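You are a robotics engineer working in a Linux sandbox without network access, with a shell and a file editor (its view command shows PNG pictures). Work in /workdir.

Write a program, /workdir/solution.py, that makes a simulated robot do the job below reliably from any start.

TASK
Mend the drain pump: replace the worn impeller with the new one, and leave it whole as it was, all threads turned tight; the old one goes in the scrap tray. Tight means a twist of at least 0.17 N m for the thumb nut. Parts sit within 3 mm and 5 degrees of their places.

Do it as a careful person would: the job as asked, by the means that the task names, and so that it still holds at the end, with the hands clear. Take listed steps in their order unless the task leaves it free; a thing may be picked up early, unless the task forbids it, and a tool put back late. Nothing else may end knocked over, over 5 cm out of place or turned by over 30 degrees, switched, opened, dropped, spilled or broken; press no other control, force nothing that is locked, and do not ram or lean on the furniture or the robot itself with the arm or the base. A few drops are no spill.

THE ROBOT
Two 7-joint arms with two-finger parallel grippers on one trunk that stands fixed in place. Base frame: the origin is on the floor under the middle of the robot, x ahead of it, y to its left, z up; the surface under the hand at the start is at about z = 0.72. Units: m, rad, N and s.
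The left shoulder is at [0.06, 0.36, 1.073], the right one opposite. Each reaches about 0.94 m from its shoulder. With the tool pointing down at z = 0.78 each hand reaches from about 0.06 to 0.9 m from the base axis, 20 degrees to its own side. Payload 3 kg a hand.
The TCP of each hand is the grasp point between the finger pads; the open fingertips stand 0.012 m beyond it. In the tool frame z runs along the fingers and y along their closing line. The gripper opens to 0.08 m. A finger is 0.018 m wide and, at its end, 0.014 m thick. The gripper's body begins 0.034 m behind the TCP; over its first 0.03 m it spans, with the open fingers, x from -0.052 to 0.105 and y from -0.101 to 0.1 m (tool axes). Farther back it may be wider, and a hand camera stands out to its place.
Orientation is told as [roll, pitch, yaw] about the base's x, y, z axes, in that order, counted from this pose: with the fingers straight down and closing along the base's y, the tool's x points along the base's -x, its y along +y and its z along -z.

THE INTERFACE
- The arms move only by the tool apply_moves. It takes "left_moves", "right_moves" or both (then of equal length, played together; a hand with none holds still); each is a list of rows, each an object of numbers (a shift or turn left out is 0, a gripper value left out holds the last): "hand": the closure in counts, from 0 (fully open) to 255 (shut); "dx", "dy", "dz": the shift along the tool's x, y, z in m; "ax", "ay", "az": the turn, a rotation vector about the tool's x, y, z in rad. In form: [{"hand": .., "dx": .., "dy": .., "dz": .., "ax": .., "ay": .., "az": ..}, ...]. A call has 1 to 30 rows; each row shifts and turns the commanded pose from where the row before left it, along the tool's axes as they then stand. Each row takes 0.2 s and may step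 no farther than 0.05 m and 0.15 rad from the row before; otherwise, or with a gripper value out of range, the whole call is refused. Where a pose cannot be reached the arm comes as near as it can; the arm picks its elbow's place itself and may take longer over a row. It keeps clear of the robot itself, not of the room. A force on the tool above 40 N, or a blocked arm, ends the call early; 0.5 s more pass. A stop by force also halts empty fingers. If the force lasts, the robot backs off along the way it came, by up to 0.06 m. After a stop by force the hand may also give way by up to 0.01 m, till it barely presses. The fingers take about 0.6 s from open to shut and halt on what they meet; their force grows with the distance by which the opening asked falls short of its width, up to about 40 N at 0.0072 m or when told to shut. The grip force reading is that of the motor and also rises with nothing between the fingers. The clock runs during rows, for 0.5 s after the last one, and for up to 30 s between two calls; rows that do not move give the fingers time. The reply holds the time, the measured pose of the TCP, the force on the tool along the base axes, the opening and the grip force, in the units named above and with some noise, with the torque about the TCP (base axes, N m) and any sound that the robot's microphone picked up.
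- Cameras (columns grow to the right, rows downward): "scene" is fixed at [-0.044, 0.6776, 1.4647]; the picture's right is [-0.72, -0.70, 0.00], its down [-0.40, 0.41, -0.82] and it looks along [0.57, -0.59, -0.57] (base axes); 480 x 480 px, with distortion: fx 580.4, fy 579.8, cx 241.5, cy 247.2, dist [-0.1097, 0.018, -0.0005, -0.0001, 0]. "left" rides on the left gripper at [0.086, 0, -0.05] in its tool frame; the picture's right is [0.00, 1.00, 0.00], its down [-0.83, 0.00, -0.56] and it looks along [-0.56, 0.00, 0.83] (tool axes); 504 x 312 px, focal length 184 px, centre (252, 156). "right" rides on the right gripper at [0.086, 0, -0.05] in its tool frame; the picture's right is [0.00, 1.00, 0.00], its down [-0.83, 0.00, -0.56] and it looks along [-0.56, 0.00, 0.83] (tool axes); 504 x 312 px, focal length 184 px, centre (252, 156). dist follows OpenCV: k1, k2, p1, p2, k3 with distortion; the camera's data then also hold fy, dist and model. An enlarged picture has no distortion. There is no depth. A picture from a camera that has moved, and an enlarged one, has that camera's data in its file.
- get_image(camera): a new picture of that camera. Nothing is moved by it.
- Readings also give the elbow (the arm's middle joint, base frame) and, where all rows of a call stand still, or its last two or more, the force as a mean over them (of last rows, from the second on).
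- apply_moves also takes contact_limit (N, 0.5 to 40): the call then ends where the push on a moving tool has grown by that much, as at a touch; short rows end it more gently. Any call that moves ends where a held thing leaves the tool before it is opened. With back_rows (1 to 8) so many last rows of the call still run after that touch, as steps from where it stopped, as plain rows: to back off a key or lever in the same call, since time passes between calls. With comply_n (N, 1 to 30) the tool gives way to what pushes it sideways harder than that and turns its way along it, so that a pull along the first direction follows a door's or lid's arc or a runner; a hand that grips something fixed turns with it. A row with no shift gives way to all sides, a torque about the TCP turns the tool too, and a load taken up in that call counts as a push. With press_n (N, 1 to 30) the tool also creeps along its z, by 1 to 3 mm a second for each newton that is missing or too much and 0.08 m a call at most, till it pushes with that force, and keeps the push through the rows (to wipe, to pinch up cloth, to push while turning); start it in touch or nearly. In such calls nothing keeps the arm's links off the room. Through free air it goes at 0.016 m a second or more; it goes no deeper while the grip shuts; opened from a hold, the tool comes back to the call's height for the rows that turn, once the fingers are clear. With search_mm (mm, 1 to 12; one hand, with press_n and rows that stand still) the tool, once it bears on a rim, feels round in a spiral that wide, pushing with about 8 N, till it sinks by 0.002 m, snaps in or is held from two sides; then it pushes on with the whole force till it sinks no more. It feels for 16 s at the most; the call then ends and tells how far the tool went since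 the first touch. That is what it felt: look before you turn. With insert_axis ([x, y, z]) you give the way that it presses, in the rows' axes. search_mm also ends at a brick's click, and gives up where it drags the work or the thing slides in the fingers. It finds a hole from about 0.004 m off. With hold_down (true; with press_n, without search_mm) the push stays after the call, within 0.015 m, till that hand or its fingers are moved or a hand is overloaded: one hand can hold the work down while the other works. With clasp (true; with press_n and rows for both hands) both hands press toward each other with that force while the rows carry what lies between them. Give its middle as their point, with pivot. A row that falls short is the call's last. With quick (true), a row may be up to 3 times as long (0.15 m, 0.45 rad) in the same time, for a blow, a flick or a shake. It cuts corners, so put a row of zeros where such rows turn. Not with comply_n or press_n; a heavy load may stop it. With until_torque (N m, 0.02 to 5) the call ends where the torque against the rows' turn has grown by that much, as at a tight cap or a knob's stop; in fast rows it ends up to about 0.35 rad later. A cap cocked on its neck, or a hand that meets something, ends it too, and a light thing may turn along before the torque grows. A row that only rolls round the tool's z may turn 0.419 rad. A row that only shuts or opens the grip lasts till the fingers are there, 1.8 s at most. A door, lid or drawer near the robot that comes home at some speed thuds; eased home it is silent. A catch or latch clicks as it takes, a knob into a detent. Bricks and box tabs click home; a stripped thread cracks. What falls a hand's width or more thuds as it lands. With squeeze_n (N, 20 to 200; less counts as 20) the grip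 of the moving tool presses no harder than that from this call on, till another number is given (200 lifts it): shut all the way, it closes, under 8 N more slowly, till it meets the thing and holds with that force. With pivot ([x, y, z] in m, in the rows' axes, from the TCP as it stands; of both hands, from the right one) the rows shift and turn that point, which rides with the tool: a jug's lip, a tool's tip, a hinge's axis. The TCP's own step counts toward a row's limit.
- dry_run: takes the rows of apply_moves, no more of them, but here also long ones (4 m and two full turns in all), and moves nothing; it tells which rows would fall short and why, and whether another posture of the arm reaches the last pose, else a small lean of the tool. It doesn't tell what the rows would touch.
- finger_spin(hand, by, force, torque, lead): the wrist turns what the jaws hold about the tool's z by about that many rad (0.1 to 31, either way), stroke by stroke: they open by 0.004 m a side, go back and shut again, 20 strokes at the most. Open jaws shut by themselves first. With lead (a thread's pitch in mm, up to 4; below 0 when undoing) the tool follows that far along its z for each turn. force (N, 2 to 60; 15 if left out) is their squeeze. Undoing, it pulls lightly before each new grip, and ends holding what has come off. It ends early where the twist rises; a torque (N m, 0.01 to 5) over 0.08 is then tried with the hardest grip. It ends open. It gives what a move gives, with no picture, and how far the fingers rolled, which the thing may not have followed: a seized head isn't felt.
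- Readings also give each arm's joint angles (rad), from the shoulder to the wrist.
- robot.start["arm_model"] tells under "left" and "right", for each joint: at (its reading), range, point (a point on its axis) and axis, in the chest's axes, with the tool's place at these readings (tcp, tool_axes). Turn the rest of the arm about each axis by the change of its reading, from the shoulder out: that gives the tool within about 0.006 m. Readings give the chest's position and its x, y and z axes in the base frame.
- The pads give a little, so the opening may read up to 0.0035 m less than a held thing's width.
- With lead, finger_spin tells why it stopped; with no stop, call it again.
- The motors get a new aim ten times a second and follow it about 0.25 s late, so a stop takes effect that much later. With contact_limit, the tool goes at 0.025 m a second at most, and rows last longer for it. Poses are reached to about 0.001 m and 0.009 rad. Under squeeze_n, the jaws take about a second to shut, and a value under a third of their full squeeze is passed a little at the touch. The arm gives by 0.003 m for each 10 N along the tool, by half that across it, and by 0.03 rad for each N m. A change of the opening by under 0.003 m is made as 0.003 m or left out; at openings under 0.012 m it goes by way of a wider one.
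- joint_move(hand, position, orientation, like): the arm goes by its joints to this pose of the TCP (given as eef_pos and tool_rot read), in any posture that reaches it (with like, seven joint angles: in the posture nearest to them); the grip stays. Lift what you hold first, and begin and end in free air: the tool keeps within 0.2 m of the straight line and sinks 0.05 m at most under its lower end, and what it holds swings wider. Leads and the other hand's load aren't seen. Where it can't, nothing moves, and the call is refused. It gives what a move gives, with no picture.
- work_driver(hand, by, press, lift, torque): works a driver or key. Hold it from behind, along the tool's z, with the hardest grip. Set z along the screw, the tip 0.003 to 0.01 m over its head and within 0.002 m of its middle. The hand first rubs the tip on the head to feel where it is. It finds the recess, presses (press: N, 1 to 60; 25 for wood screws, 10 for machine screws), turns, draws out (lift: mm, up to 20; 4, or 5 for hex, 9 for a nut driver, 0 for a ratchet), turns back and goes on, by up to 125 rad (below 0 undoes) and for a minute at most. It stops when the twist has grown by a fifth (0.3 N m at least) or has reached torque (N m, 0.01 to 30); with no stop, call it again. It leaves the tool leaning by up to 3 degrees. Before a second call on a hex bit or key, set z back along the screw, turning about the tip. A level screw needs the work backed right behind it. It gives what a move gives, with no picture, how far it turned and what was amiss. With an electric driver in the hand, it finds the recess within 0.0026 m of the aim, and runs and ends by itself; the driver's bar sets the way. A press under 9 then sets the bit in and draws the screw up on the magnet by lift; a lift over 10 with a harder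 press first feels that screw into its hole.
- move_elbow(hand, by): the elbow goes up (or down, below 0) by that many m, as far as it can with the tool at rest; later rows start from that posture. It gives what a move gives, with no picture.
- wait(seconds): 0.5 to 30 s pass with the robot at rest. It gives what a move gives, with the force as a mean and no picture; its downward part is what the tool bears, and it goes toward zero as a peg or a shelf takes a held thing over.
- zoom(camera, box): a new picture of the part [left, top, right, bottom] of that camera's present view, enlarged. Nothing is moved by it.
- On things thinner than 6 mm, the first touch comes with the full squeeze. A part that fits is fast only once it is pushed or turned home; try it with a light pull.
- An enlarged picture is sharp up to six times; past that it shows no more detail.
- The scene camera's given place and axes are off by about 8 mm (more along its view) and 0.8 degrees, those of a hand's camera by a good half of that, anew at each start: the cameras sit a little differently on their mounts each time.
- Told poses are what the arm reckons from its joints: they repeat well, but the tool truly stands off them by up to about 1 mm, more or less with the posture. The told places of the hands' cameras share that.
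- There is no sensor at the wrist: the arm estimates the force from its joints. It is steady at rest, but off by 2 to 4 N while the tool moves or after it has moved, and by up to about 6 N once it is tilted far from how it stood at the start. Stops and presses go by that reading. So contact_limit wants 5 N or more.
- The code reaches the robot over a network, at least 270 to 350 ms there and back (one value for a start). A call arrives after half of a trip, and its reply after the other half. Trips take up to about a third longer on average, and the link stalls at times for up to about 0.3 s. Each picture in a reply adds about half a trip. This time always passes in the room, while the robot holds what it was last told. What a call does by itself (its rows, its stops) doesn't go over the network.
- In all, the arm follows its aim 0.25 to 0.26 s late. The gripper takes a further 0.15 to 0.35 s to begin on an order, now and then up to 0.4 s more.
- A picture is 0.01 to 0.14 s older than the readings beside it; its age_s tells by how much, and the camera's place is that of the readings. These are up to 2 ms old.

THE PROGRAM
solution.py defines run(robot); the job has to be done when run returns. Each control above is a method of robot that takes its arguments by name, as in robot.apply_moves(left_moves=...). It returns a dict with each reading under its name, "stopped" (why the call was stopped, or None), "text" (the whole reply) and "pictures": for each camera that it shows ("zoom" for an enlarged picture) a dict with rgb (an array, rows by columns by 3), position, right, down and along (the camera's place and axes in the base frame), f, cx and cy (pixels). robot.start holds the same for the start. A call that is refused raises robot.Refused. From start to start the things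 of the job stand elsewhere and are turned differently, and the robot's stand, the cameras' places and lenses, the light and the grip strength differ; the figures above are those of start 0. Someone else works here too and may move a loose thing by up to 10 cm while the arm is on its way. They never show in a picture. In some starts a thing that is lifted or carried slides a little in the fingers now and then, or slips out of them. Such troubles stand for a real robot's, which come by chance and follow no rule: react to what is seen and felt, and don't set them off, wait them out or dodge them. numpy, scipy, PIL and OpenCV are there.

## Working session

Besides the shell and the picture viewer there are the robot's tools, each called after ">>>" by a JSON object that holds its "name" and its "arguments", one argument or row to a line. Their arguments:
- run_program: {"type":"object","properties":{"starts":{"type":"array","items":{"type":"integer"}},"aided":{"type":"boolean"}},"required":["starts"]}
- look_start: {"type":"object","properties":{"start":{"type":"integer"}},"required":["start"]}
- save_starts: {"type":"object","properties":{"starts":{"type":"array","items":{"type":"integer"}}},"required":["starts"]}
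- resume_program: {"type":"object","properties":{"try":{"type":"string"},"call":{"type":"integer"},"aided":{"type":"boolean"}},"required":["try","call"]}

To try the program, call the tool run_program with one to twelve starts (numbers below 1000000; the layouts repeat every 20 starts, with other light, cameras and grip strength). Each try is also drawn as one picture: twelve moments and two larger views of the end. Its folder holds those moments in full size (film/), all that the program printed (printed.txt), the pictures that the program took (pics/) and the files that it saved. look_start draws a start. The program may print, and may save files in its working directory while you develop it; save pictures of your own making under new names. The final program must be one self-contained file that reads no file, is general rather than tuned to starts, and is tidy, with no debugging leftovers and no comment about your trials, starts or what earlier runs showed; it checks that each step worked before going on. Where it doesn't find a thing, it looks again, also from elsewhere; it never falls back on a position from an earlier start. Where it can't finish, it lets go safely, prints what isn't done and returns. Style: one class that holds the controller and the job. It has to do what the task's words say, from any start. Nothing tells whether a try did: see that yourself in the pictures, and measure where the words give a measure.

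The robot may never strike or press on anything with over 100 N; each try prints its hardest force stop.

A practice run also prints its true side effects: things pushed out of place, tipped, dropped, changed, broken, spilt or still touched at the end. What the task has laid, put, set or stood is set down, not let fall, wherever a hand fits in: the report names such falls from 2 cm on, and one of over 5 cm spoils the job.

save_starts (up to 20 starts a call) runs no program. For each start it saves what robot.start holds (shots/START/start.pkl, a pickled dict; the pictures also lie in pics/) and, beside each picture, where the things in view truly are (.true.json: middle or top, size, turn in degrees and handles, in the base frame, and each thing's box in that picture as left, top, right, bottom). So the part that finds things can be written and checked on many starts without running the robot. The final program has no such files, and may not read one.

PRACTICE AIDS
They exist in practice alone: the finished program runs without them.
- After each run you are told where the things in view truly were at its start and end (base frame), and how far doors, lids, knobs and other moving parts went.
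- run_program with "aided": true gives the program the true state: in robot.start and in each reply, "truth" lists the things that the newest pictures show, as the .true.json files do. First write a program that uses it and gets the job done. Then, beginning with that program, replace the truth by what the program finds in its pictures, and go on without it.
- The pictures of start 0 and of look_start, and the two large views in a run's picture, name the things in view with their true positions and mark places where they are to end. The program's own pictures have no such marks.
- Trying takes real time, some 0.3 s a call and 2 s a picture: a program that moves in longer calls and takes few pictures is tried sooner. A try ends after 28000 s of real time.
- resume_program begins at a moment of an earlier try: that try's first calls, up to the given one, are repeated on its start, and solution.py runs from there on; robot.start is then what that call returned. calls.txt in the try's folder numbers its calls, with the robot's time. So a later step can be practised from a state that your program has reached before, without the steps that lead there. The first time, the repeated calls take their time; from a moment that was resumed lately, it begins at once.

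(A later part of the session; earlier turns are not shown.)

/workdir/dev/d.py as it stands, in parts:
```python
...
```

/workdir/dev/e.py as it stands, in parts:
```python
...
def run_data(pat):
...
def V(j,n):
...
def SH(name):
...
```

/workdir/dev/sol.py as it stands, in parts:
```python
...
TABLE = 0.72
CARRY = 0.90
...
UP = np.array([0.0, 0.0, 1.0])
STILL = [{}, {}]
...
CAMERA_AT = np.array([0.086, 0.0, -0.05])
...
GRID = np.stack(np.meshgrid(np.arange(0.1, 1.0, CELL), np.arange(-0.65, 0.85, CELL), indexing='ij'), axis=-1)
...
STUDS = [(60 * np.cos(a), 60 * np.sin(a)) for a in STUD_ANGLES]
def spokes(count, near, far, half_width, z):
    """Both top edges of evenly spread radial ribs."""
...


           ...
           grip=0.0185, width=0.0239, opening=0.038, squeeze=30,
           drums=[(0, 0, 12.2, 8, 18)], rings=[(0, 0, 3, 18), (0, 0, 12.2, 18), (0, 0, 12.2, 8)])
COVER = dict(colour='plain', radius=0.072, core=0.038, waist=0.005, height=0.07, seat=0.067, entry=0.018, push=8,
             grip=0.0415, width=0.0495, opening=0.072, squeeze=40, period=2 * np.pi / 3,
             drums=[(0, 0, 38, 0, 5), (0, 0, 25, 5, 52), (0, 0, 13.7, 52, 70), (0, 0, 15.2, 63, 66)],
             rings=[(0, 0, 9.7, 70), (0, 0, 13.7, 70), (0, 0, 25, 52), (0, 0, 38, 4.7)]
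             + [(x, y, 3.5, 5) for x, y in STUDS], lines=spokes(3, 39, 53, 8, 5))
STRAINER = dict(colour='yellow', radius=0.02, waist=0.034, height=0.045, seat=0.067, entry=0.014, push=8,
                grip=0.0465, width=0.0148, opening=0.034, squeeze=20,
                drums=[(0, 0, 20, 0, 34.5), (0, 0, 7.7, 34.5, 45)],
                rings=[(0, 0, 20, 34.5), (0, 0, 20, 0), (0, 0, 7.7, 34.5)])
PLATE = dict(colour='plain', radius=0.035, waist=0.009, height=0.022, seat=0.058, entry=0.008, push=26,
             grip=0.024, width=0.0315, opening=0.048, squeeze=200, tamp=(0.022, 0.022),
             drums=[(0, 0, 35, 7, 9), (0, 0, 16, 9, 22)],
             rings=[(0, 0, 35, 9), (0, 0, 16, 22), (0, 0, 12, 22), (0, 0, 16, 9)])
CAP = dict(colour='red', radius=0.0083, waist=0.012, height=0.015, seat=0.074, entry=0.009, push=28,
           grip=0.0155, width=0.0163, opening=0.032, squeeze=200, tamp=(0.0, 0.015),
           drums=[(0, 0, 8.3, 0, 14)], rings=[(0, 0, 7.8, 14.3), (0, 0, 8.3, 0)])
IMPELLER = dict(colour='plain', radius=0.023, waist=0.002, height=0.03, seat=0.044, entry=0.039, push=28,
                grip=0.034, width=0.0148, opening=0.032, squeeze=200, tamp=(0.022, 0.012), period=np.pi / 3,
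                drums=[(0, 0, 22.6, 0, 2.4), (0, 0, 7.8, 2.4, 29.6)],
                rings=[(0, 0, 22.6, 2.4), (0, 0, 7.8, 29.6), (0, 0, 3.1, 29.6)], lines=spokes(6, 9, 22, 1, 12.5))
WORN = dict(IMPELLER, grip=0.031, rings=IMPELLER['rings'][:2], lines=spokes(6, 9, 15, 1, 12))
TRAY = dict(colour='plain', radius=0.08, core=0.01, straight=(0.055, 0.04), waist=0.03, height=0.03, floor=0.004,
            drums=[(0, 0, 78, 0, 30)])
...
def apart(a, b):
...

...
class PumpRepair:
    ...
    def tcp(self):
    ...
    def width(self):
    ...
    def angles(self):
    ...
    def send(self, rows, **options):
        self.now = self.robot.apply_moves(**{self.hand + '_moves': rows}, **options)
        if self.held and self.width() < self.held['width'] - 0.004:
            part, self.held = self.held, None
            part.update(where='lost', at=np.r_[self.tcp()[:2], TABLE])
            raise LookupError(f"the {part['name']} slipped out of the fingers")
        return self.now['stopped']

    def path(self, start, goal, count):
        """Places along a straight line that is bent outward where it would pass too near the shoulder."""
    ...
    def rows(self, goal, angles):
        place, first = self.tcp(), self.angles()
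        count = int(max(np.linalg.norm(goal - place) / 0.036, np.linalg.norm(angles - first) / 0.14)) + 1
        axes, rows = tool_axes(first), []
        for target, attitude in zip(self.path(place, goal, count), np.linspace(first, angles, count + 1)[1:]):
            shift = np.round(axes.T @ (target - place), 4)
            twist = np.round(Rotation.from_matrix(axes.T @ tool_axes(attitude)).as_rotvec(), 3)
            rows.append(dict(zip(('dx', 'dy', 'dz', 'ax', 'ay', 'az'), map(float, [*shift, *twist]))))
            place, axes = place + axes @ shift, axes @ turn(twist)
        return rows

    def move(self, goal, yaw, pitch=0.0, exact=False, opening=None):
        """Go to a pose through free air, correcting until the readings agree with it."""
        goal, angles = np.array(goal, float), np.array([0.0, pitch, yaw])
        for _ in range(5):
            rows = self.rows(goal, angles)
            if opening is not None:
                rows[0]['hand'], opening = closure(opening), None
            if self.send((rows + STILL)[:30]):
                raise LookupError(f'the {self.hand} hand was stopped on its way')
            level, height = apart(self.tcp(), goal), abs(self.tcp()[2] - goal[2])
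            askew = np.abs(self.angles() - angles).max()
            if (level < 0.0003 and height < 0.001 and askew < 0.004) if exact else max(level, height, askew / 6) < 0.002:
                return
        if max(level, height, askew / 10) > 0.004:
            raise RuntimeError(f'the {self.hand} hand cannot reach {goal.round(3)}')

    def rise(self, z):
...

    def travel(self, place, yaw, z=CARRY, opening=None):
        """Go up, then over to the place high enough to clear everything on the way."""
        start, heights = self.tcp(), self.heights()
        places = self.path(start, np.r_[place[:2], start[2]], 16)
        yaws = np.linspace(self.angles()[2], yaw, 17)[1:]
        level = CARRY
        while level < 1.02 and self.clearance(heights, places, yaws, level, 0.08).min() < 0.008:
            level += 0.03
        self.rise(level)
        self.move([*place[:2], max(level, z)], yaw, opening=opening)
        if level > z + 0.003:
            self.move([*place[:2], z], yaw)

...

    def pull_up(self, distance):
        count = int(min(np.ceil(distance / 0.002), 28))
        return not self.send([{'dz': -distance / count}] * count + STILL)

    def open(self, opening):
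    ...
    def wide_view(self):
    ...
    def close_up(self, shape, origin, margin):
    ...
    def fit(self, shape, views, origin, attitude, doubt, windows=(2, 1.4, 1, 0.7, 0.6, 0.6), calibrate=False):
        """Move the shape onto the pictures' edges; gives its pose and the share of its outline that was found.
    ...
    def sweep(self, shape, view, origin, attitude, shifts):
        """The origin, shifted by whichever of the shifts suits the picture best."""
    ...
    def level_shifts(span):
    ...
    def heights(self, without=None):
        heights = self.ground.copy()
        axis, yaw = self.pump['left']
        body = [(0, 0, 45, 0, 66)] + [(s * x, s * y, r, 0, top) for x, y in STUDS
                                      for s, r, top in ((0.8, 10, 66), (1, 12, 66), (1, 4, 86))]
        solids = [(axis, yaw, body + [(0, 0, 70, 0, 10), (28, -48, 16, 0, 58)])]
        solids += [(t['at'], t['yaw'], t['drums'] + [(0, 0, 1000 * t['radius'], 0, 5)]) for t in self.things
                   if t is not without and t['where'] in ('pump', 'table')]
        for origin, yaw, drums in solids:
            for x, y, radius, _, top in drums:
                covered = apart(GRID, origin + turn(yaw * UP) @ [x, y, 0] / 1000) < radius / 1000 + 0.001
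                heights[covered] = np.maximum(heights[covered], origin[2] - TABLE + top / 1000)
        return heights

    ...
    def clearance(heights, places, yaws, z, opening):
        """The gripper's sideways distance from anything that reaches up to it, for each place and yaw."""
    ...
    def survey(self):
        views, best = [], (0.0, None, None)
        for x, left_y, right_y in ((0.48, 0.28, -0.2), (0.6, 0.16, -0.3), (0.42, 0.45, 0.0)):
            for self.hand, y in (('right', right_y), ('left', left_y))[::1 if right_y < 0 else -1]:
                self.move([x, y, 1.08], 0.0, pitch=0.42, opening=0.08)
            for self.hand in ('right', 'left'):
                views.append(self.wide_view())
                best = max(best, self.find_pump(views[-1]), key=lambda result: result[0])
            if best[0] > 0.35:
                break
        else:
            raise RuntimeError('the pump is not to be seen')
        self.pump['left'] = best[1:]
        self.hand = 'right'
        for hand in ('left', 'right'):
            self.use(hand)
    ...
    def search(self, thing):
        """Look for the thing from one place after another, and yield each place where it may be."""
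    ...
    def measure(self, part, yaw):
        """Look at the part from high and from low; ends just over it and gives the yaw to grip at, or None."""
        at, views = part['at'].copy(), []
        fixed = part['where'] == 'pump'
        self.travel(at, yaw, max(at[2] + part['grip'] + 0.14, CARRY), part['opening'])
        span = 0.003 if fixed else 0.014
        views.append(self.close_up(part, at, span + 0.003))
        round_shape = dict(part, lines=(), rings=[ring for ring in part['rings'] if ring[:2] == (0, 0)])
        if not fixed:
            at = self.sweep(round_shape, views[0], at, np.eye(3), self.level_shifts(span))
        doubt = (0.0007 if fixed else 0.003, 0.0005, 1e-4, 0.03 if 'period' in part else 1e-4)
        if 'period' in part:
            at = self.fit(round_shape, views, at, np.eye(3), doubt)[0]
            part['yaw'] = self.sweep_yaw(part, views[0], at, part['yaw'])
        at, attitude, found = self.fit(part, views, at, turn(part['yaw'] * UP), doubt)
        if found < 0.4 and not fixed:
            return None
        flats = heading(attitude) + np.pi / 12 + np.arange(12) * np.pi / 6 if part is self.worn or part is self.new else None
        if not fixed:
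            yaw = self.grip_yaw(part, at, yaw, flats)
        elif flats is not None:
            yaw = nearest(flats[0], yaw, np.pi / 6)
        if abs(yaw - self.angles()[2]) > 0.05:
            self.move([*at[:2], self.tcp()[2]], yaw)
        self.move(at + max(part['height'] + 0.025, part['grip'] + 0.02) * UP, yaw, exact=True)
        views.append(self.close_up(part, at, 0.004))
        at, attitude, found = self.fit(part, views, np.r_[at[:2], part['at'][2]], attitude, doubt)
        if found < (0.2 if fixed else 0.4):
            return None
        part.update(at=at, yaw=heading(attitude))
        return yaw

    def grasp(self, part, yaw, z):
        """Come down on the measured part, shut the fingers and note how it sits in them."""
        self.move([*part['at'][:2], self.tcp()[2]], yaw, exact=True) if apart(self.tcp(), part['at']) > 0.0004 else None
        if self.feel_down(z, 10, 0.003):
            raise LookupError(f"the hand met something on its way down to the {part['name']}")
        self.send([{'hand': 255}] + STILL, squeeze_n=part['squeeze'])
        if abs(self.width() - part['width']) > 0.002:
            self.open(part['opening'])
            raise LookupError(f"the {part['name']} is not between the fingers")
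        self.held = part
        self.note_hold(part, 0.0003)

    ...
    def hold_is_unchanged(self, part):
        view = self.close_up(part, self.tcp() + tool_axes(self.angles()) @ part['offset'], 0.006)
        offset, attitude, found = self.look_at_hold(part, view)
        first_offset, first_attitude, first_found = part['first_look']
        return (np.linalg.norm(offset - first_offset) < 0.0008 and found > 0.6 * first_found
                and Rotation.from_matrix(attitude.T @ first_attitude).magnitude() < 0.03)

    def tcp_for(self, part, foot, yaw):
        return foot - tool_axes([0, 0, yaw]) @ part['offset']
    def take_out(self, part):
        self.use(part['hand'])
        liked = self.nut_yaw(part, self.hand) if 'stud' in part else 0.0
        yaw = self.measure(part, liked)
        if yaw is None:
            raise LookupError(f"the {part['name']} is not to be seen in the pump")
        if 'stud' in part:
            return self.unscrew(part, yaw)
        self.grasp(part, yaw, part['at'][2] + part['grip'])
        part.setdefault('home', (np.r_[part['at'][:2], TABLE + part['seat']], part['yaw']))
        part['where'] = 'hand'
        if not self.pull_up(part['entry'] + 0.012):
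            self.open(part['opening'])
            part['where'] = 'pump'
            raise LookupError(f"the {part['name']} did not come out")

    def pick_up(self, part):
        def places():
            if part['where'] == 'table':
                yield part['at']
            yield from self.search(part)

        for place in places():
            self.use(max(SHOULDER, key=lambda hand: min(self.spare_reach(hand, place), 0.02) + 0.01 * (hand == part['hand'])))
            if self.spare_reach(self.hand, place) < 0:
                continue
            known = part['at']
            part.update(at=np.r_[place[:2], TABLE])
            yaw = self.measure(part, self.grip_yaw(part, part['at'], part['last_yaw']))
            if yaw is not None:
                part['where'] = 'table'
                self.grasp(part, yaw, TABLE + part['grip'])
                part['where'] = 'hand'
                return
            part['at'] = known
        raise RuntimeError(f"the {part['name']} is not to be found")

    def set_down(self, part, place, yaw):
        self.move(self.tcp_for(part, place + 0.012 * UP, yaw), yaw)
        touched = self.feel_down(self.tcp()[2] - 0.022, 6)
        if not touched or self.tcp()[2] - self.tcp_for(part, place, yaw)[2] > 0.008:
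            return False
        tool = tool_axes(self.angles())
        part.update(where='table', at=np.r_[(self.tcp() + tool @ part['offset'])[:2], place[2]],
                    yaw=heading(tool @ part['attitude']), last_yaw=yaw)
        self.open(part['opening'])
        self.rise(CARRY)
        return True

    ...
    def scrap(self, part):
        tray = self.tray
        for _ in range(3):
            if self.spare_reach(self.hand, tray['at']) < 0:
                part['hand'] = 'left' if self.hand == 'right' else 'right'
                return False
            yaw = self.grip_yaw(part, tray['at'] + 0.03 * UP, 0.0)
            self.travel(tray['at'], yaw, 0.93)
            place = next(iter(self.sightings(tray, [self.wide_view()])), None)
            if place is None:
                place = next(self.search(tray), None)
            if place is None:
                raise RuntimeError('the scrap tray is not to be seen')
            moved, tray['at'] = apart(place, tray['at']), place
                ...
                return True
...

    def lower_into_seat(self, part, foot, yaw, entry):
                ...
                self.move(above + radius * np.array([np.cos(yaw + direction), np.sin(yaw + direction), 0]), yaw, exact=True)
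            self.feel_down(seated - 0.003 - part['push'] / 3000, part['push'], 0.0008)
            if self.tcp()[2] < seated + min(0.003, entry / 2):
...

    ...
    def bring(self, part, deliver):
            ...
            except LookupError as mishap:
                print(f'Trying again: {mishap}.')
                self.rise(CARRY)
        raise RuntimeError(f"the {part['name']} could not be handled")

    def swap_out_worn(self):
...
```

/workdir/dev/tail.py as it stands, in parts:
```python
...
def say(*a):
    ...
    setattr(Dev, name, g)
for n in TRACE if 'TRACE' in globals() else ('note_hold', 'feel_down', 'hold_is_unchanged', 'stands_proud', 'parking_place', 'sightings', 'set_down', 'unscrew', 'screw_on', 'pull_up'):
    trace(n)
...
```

View /workdir/view/a.png

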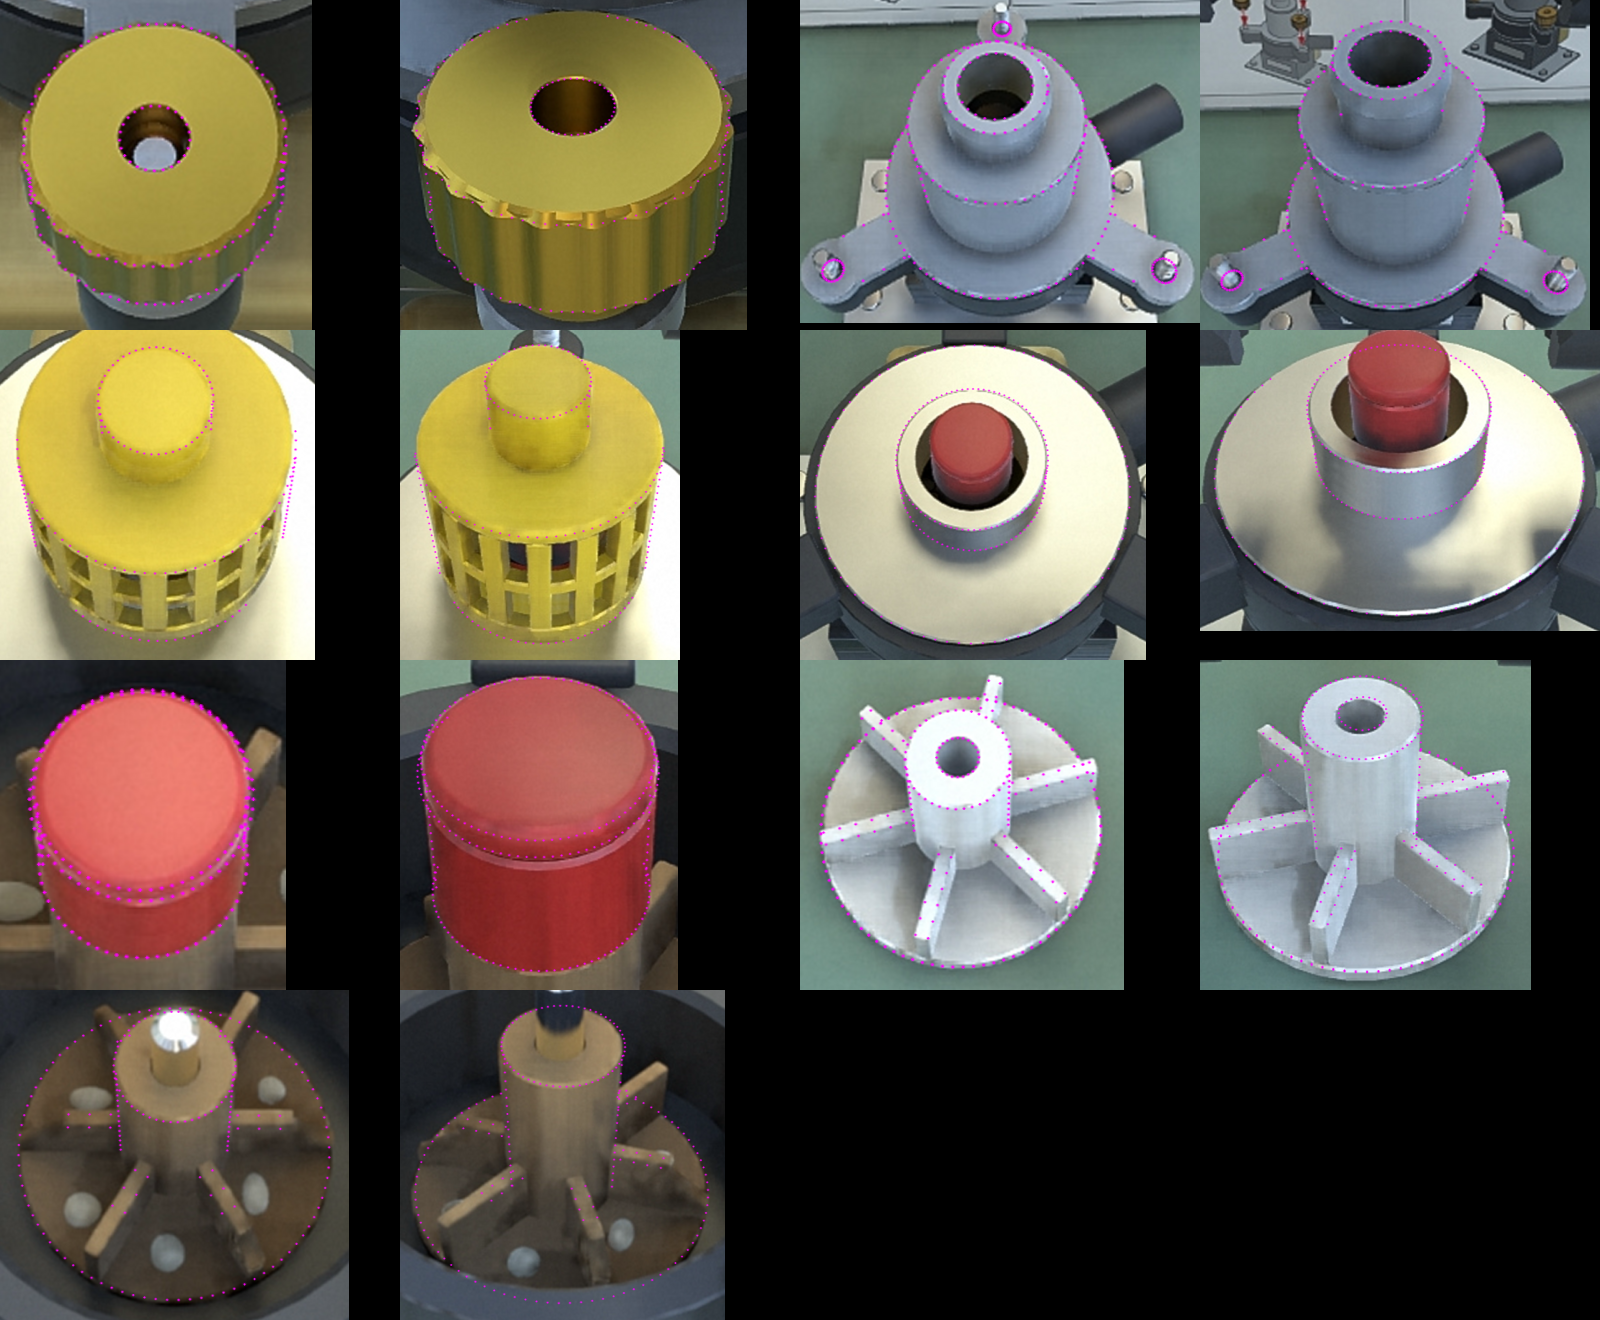

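```bash
cd /workdir/dev; cp sol.py sol_v1.py; python - <<'EOF'
s=open('sol.py').read()
def rep(a,b,n=1):
    global s
    assert s.count(a)==n,(a,s.count(a)); s=s.replace(a,b)
rep("""drums=[(0, 0, 12.2, 8, 18)], rings=[(0, 0, 3, 18), (0, 0, 12.2, 18), (0, 0, 12.2, 8)])""",
"""drums=[(0, 0, 12.2, 8, 17.4)], rings=[(0, 0, 3.3, 18), (0, 0, 12.3, 17.4), (0, 0, 12.4, 7.8)])""")
rep("""             drums=[(0, 0, 38, 0, 5), (0, 0, 25, 5, 52), (0, 0, 13.7, 52, 70), (0, 0, 15.2, 63, 66)],
             rings=[(0, 0, 9.7, 70), (0, 0, 13.7, 70), (0, 0, 25, 52), (0, 0, 38, 4.7)]
             + [(x, y, 3.5, 5) for x, y in STUDS], lines=spokes(3, 39, 53, 8, 5))""",
"""             drums=[(0, 0, 38, 0, 4), (0, 0, 25, 4, 51.4), (0, 0, 13.7, 52, 70), (0, 0, 15.2, 63, 66)],
             rings=[(0, 0, 9.7, 70), (0, 0, 13.6, 70), (0, 0, 25.1, 51.4), (0, 0, 38.3, 3.9)]
             + [(x, y, 3.4, 4.2) for x, y in STUDS], lines=spokes(3, 39, 53, 8, 4.2))""")
rep("""                drums=[(0, 0, 20, 0, 34.5), (0, 0, 7.7, 34.5, 45)],
                rings=[(0, 0, 20, 34.5), (0, 0, 20, 0), (0, 0, 7.7, 34.5)])""",
"""                drums=[(0, 0, 19.7, 0, 32.4), (0, 0, 7.9, 33.4, 44.6)],
                rings=[(0, 0, 19.9, 32.4), (0, 0, 19.6, 0), (0, 0, 7.9, 33.5), (0, 0, 7.9, 44.6)])""")
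rep("""             drums=[(0, 0, 35, 7, 9), (0, 0, 16, 9, 22)],
             rings=[(0, 0, 35, 9), (0, 0, 16, 22), (0, 0, 12, 22), (0, 0, 16, 9)])""",
"""             drums=[(0, 0, 35, 7, 8.4), (0, 0, 16.1, 9, 21.7)],
             rings=[(0, 0, 35, 8.4), (0, 0, 16.1, 21.7), (0, 0, 11.9, 21.7), (0, 0, 16.1, 9.2)])""")
rep("""drums=[(0, 0, 8.3, 0, 14)], rings=[(0, 0, 7.8, 14.3), (0, 0, 8.3, 0)])""",
"""drums=[(0, 0, 8.6, 0, 13.9)], rings=[(0, 0, 8.5, 13.9), (0, 0, 8.6, 0)])""")
rep("""                drums=[(0, 0, 22.6, 0, 2.4), (0, 0, 7.8, 2.4, 29.6)],
                rings=[(0, 0, 22.6, 2.4), (0, 0, 7.8, 29.6), (0, 0, 3.1, 29.6)], lines=spokes(6, 9, 22, 1, 12.5))""",
"""                drums=[(0, 0, 23, 0, 2.8), (0, 0, 7.9, 2.8, 29.9)],
                rings=[(0, 0, 23, 2.8), (0, 0, 8, 29.9), (0, 0, 3.15, 30.1)], lines=spokes(6, 9, 22, 1, 12.8))""")
open('sol.py','w').write(s)
EOF
cat > t2.py <<'EOF'
from e import *
import sys,collections
J=run_data(sys.argv[1]); S=collections.defaultdict(list)
for key,j in J.items():
    for n,v in j.V.items():
        for f in v.get('fits',[]):
            if f['name']=='pump' or f['q']<0.35: continue
            if f['who']=='measure' and len(f['views'])<2: continue
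            sh=SH(f['name']); o,A,q=j.fit(sh,[V(j,k) for k in f['views']],f['o0'],f['A0'],f['doubt'])
            if f['who']=='stands_proud': z=(o[2]-TABLE-sh['seat'])*1000
            else: z=(o[2]-f['o0'][2])*1000
            S[f['name'][:9],f['who']].append((z,q,f['q']))
for k in sorted(S):
    a=np.array(S[k]); print(k,len(a),'dz',a[:,0].round(1).tolist()[:12],'q min %.2f mean %.2f (old %.2f)'%(a[:,1].min(),a[:,1].mean(),a[:,2].mean()))
EOF
python t2.py '024_*'
```

```text
('cover', 'look_at_hold') 6 dz [0.5, 0.2, 0.4, 0.5, 0.7, 0.5] q min 0.53 mean 0.66 (old 0.66)
('cover', 'measure') 5 dz [0.1, -0.1, 0.0, 0.1, 0.3] q min 0.67 mean 0.71 (old 0.68)
('cover', 'note_hold') 5 dz [0.4, 0.0, 0.3, 0.3, 0.2] q min 0.48 mean 0.65 (old 0.62)
('cover', 'stands_proud') 1 dz [-0.0] q min 0.68 mean 0.68 (old 0.62)
('new impel', 'look_at_hold') 10 dz [-0.1, -0.2, -0.2, 0.4, 0.1, 0.2, -0.1, -0.1, -0.5, -0.5] q min 0.42 mean 0.81 (old 0.80)
('new impel', 'measure') 5 dz [-0.5, 0.3, -0.4, 0.3, 0.2] q min 0.85 mean 0.88 (old 0.67)
('new impel', 'note_hold') 5 dz [-0.1, -0.4, -0.0, -0.2, -0.4] q min 0.83 mean 0.86 (old 0.80)
('new impel', 'stands_proud') 4 dz [0.5, 0.4, 0.4, 0.2] q min 0.64 mean 0.77 (old 0.78)
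('shaft cap', 'look_at_hold') 9 dz [-0.1, -0.1, 0.0, 0.2, 0.2, 0.3, 0.2, -0.1, -0.1] q min 0.94 mean 0.96 (old 0.94)
('shaft cap', 'measure') 6 dz [0.1, -0.5, 0.5, -0.5, 0.6, 0.4] q min 0.93 mean 0.97 (old 0.72)
('shaft cap', 'note_hold') 6 dz [-0.0, 0.1, 0.1, 0.1, 0.2, 0.1] q min 0.95 mean 0.96 (old 0.90)
('shaft cap', 'stands_proud') 8 dz [0.9, 0.9, 1.1, 0.9, 0.8, 1.0, 1.2, 1.0] q min 0.96 mean 0.97 (old 0.84)
('strainer', 'look_at_hold') 5 dz [-0.1, -0.1, 0.0, 0.5, -0.1] q min 0.69 mean 0.82 (old 0.77)
('strainer', 'measure') 4 dz [-0.0, -0.1, -0.0, 0.1] q min 0.75 mean 0.81 (old 0.55)
('strainer', 'note_hold') 4 dz [-0.1, -0.1, 0.0, 0.2] q min 0.61 mean 0.79 (old 0.67)
('strainer', 'stands_proud') 1 dz [-0.5] q min 0.81 mean 0.81 (old 0.60)
('thumb nut', 'look_at_hold') 30 dz [0.5, 0.5, 0.5, 0.6, 0.5, 0.5, 0.4, 0.5, 0.6, 0.5, 0.6, 0.5] q min 0.90 mean 0.94 (old 0.82)
('thumb nut', 'measure') 15 dz [0.2, 0.0, 0.3, -0.1, -0.2, -0.2, 0.0, 0.0, 0.3, 0.2, 0.4, -0.2] q min 0.79 mean 0.86 (old 0.73)
('thumb nut', 'note_hold') 27 dz [0.1, -0.6, 0.1, 0.5, 0.0, 0.5, 0.2, -0.0, 0.3, -0.7, 0.3, -0.1] q min 0.83 mean 0.90 (old 0.79)
('thumb nut', 'stands_proud') 3 dz [0.3, 0.6, 0.3] q min 0.88 mean 0.90 (old 0.73)
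('wear plat', 'look_at_hold') 5 dz [0.3, 0.6, 0.6, 0.5, 0.4] q min 0.71 mean 0.79 (old 0.78)
('wear plat', 'measure') 4 dz [0.2, 0.1, -0.3, 0.2] q min 0.69 mean 0.76 (old 0.78)
('wear plat', 'note_hold') 4 dz [0.1, 0.1, 0.2, 0.3] q min 0.65 mean 0.72 (old 0.78)
('wear plat', 'stands_proud') 1 dz [0.2] q min 0.72 mean 0.72 (old 0.70)
('worn impe', 'look_at_hold') 3 dz [-0.2, -0.9, -0.8] q min 0.65 mean 0.66 (old 0.69)
('worn impe', 'measure') 3 dz [0.2, 0.1, -0.2] q min 0.59 mean 0.69 (old 0.76)
('worn impe', 'note_hold') 3 dz [-0.3, 0.0, -0.2] q min 0.54 mean 0.61 (old 0.65)
```

```bash
cd /workdir/dev; python - <<'EOF'
s=open('sol.py').read()
def rep(a,b,n=1):
    global s
    assert s.count(a)==n,(a,s.count(a)); s=s.replace(a,b)
rep("height=0.015, seat=0.074, entry=0.009","height=0.014, seat=0.075, entry=0.009")
rep("grip=0.0155, width=0.0163","grip=0.015, width=0.0163")
rep("height=0.03, seat=0.044, entry=0.039","height=0.03, seat=0.0443, entry=0.039")
rep("""        count = int(max(np.linalg.norm(goal - place) / 0.036, np.linalg.norm(angles - first) / 0.14)) + 1
""","""        stride, swing = (0.012, 0.1) if self.held else (0.036, 0.14)
        count = int(max(np.linalg.norm(goal - place) / stride, np.linalg.norm(angles - first) / swing)) + 1
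""")
rep("        for _ in range(5):\n            rows = self.rows","        for _ in range(6):\n            rows = self.rows")
a=s.index("    def travel("); b=s.index("    def pull_up(")
s=s[:a]+'''    def travel(self, place, yaw, z=None, opening=None):
        """Go up, then over to the place high enough to clear everything; a held part is carried low over it."""
        start, heights = self.tcp(), self.heights()
        places = self.path(start, np.r_[place[:2], start[2]], 24)
        yaws = np.linspace(self.angles()[2], yaw, 25)[1:]
        level = CARRY
        if self.held:
            under = np.min([apart(GRID, p) for p in (start, *places)], axis=0) < self.held['radius'] + 0.012
            level = TABLE + max(heights[under].max(), COVER['height']) + 0.012 + self.held['offset'][2]
        spread = max(self.width(), opening or 0)
        while level < 1.02 and self.clearance(heights, places, yaws, level - 0.008, spread).min() < 0.008:
            level += 0.01
        self.rise(level)
        self.move([*place[:2], max(level, z or 0)], yaw, opening=opening)
        if z and level > z + 0.003:
            self.move([*place[:2], z], yaw)

    def feel_down(self, z, force, step=0.001):
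        """Go straight down until the push has grown by this force; tells whether the tool met something."""
        distance = self.tcp()[2] - z
        count = int(np.clip(np.ceil(distance / step), 1, 28))
        depths = np.round(np.linspace(0, distance, count + 1), 4)
        stopped = self.send([{'dz': float(d)} for d in np.diff(depths)] + STILL, contact_limit=force)
        shortfall = self.tcp()[2] - z
        if stopped or shortfall > 0.003:
            self.send([{'dz': 0.0 if stopped else -shortfall}] + STILL)
            return True
        return False

'''+s[b:]
rep("""        body = [(0, 0, 45, 0, 66)] +""","""        body = [(0, 0, 45, 0, 66), (0, 0, 4, 0, 84)] +""")
rep("""        span = 0.003 if fixed else 0.014
        views.append(self.close_up(part, at, span + 0.003))
        round_shape = dict(part, lines=(), rings=[ring for ring in part['rings'] if ring[:2] == (0, 0)])
        if not fixed:
            at = self.sweep(round_shape, views[0], at, np.eye(3), self.level_shifts(span))
""","""        views.append(self.close_up(part, at, 0.012 if fixed else 0.017))
        round_shape = dict(part, lines=(), rings=[ring for ring in part['rings'] if ring[:2] == (0, 0)])
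        if not fixed:
            at = self.sweep(round_shape, views[0], at, np.eye(3), self.level_shifts(0.014))
        elif 'home' in part:
            at = self.sweep(round_shape, views[0], at, np.eye(3), np.arange(0, part['entry'] + 0.002, 0.0005)[:, None] * UP)
        z = at[2]
""")
rep("np.r_[at[:2], part['at'][2]], attitude, doubt)\n        if found < (0.2 if fixed else 0.4):","np.r_[at[:2], z], attitude, doubt)\n        if found < 0.38:")
rep("        if found < 0.4 and not fixed:\n","        if found < 0.38:\n")
rep("""        self.move([*part['at'][:2], self.tcp()[2]], yaw, exact=True) if apart(self.tcp(), part['at']) > 0.0004 else None
""","""        if apart(self.tcp(), part['at']) > 0.0004:
            self.move([*part['at'][:2], self.tcp()[2]], yaw, exact=True)
""")
rep("""        first_offset, first_attitude, first_found = part['first_look']
        return (np.linalg.norm(offset - first_offset) < 0.0008 and found > 0.6 * first_found
""","""        first_offset, first_attitude, first_found = part['first_look']
        slide, ray = offset - first_offset, offset - CAMERA_AT
        slide -= 0.6 * ray * (slide @ ray) / (ray @ ray)
        return (np.linalg.norm(slide) < 0.0007 and found > 0.6 * first_found
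""")
rep("""        if yaw is None:
            raise LookupError(f"the {part['name']} is not to be seen in the pump")
""","""        if yaw is None:
            if 'home' in part:
                part['where'] = 'lost'
            raise LookupError(f"the {part['name']} is not to be seen in the pump")
""")
rep("""            if part['where'] == 'table':
                yield part['at']
            yield from self.search(part)
""","""            yield part['at']
            yield from self.search(part)
""")
rep("""            part.update(at=np.r_[place[:2], TABLE])
            yaw =""","""            in_tray = apart(place, self.tray['at']) < TRAY['straight'][0]
            part.update(at=np.r_[place[:2], TABLE + TRAY['floor'] * in_tray])
            yaw =""")
rep("self.grasp(part, yaw, TABLE + part['grip'])","self.grasp(part, yaw, TABLE + TRAY['floor'] * in_tray + part['grip'])")
rep("""        self.move(self.tcp_for(part, place + 0.012 * UP, yaw), yaw)
        touched = self.feel_down(self.tcp()[2] - 0.022, 6)
        if not touched or self.tcp()[2] - self.tcp_for(part, place, yaw)[2] > 0.008:
            return False
""","""        z = self.tcp_for(part, place, yaw)[2]
        touched = self.feel_down(z + 0.014, 8, 0.005) or self.feel_down(z - 0.008, 6)
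        if not touched or self.tcp()[2] > z + 0.012:
            return False
""")
rep("            self.travel(tray['at'], yaw, 0.93)\n","            self.travel(tray['at'], yaw, 0.88)\n")
rep("seated - 0.003 - part['push'] / 3000","seated - 0.003 - part['push'] / 2200")
rep("""            part.update(where='lost', at=np.r_[self.tcp()[:2], TABLE])
""","""            part.update(where='lost', at=np.r_[self.tcp()[:2], TABLE])
            if 'home' in part and apart(part['at'], part['home'][0]) < 0.015:
                part.update(where='pump', at=part['home'][0])
""")
rep("""                print(f'Trying again: {mishap}.')
                self.rise(CARRY)
""","""                print(f'Trying again: {mishap}.')
                if not self.held:
                    self.rise(CARRY)
""")
rep("""        if self.held and self.width() < self.held['width'] - 0.004:
""","""        if self.held and (self.width() < self.held['width'] - 0.004 or 'left the tool' in (self.now['stopped'] or '')):
""")
rep("""            for self.hand, y in (('right', right_y), ('left', left_y))[::1 if right_y < 0 else -1]:
                self.move([x, y, 1.08], 0.0, pitch=0.42, opening=0.08)
            for self.hand in ('right', 'left'):
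                views.append(self.wide_view())
""","""            for hand, y in (('right', right_y), ('left', left_y))[::1 if right_y < 0 else -1]:
                self.hand = hand
                self.move([x, y, 1.08], 0.0, pitch=0.42, opening=0.08)
            for hand in ('right', 'left'):
                self.hand = hand
                views.append(self.wide_view())
""")
open('sol.py','w').write(s)
t=open('tail.py').read()
t=t.replace("""                    return r
                return call""","""                    if name == 'finger_spin' or 'left the tool' in (r.get('stopped') or ''):
                        if name != 'finger_spin': robot.wait(seconds=1.5); outer.calls += 1
                        for cam in (outer.hand,) if name == 'finger_spin' else (outer.hand, 'scene'):
                            t = robot.get_image(camera=cam).get('truth') or []; outer.calls += 1
                            if isinstance(t, dict): t = t['things']
                            nm = 'nut' if name == 'finger_spin' else outer.held['name'].split()[1 if ' ' in outer.held['name'] else 0] if outer.held else '?'
                            say('        truth', [(x['centre'], x['yaw'], x['tilt']) for x in t if nm in x['name'] and 'centre' in x and (name != 'finger_spin' or apart(x['centre'], r[h + '_eef_pos']) < 0.02)])
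                    return r
                return call""")
t=t.replace("'screw_on', 'pull_up'","'screw_on', 'pull_up', 'travel'")
open('tail.py','w').write(t)
EOF
grep -n "def scrap" -A18 sol.py; cd ..; cat dev/sol.py dev/tail.py > solution.py; python -c "import ast;ast.parse(open('solution.py').read())"; python -m pyflakes dev/sol.py
```

```text
777:    def scrap(self, part):
778-        tray = self.tray
779-        for _ in range(3):
780-            if self.spare_reach(self.hand, tray['at']) < 0:
781-                part['hand'] = 'left' if self.hand == 'right' else 'right'
782-                return False
783-            yaw = self.grip_yaw(part, tray['at'] + 0.03 * UP, 0.0)
784-            self.travel(tray['at'], yaw, 0.88)
785-            place = next(iter(self.sightings(tray, [self.wide_view()])), None)
786-            if place is None:
787-                place = next(self.search(tray), None)
788-            if place is None:
789-                raise RuntimeError('the scrap tray is not to be seen')
790-            moved, tray['at'] = apart(place, tray['at']), place
791-            if moved < 0.02 and self.set_down(part, place + tray['floor'] * UP, yaw):
792-                part['where'] = 'tray'
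793-                return True
794-        return False
795-
python3.13: No module named pyflakes
```

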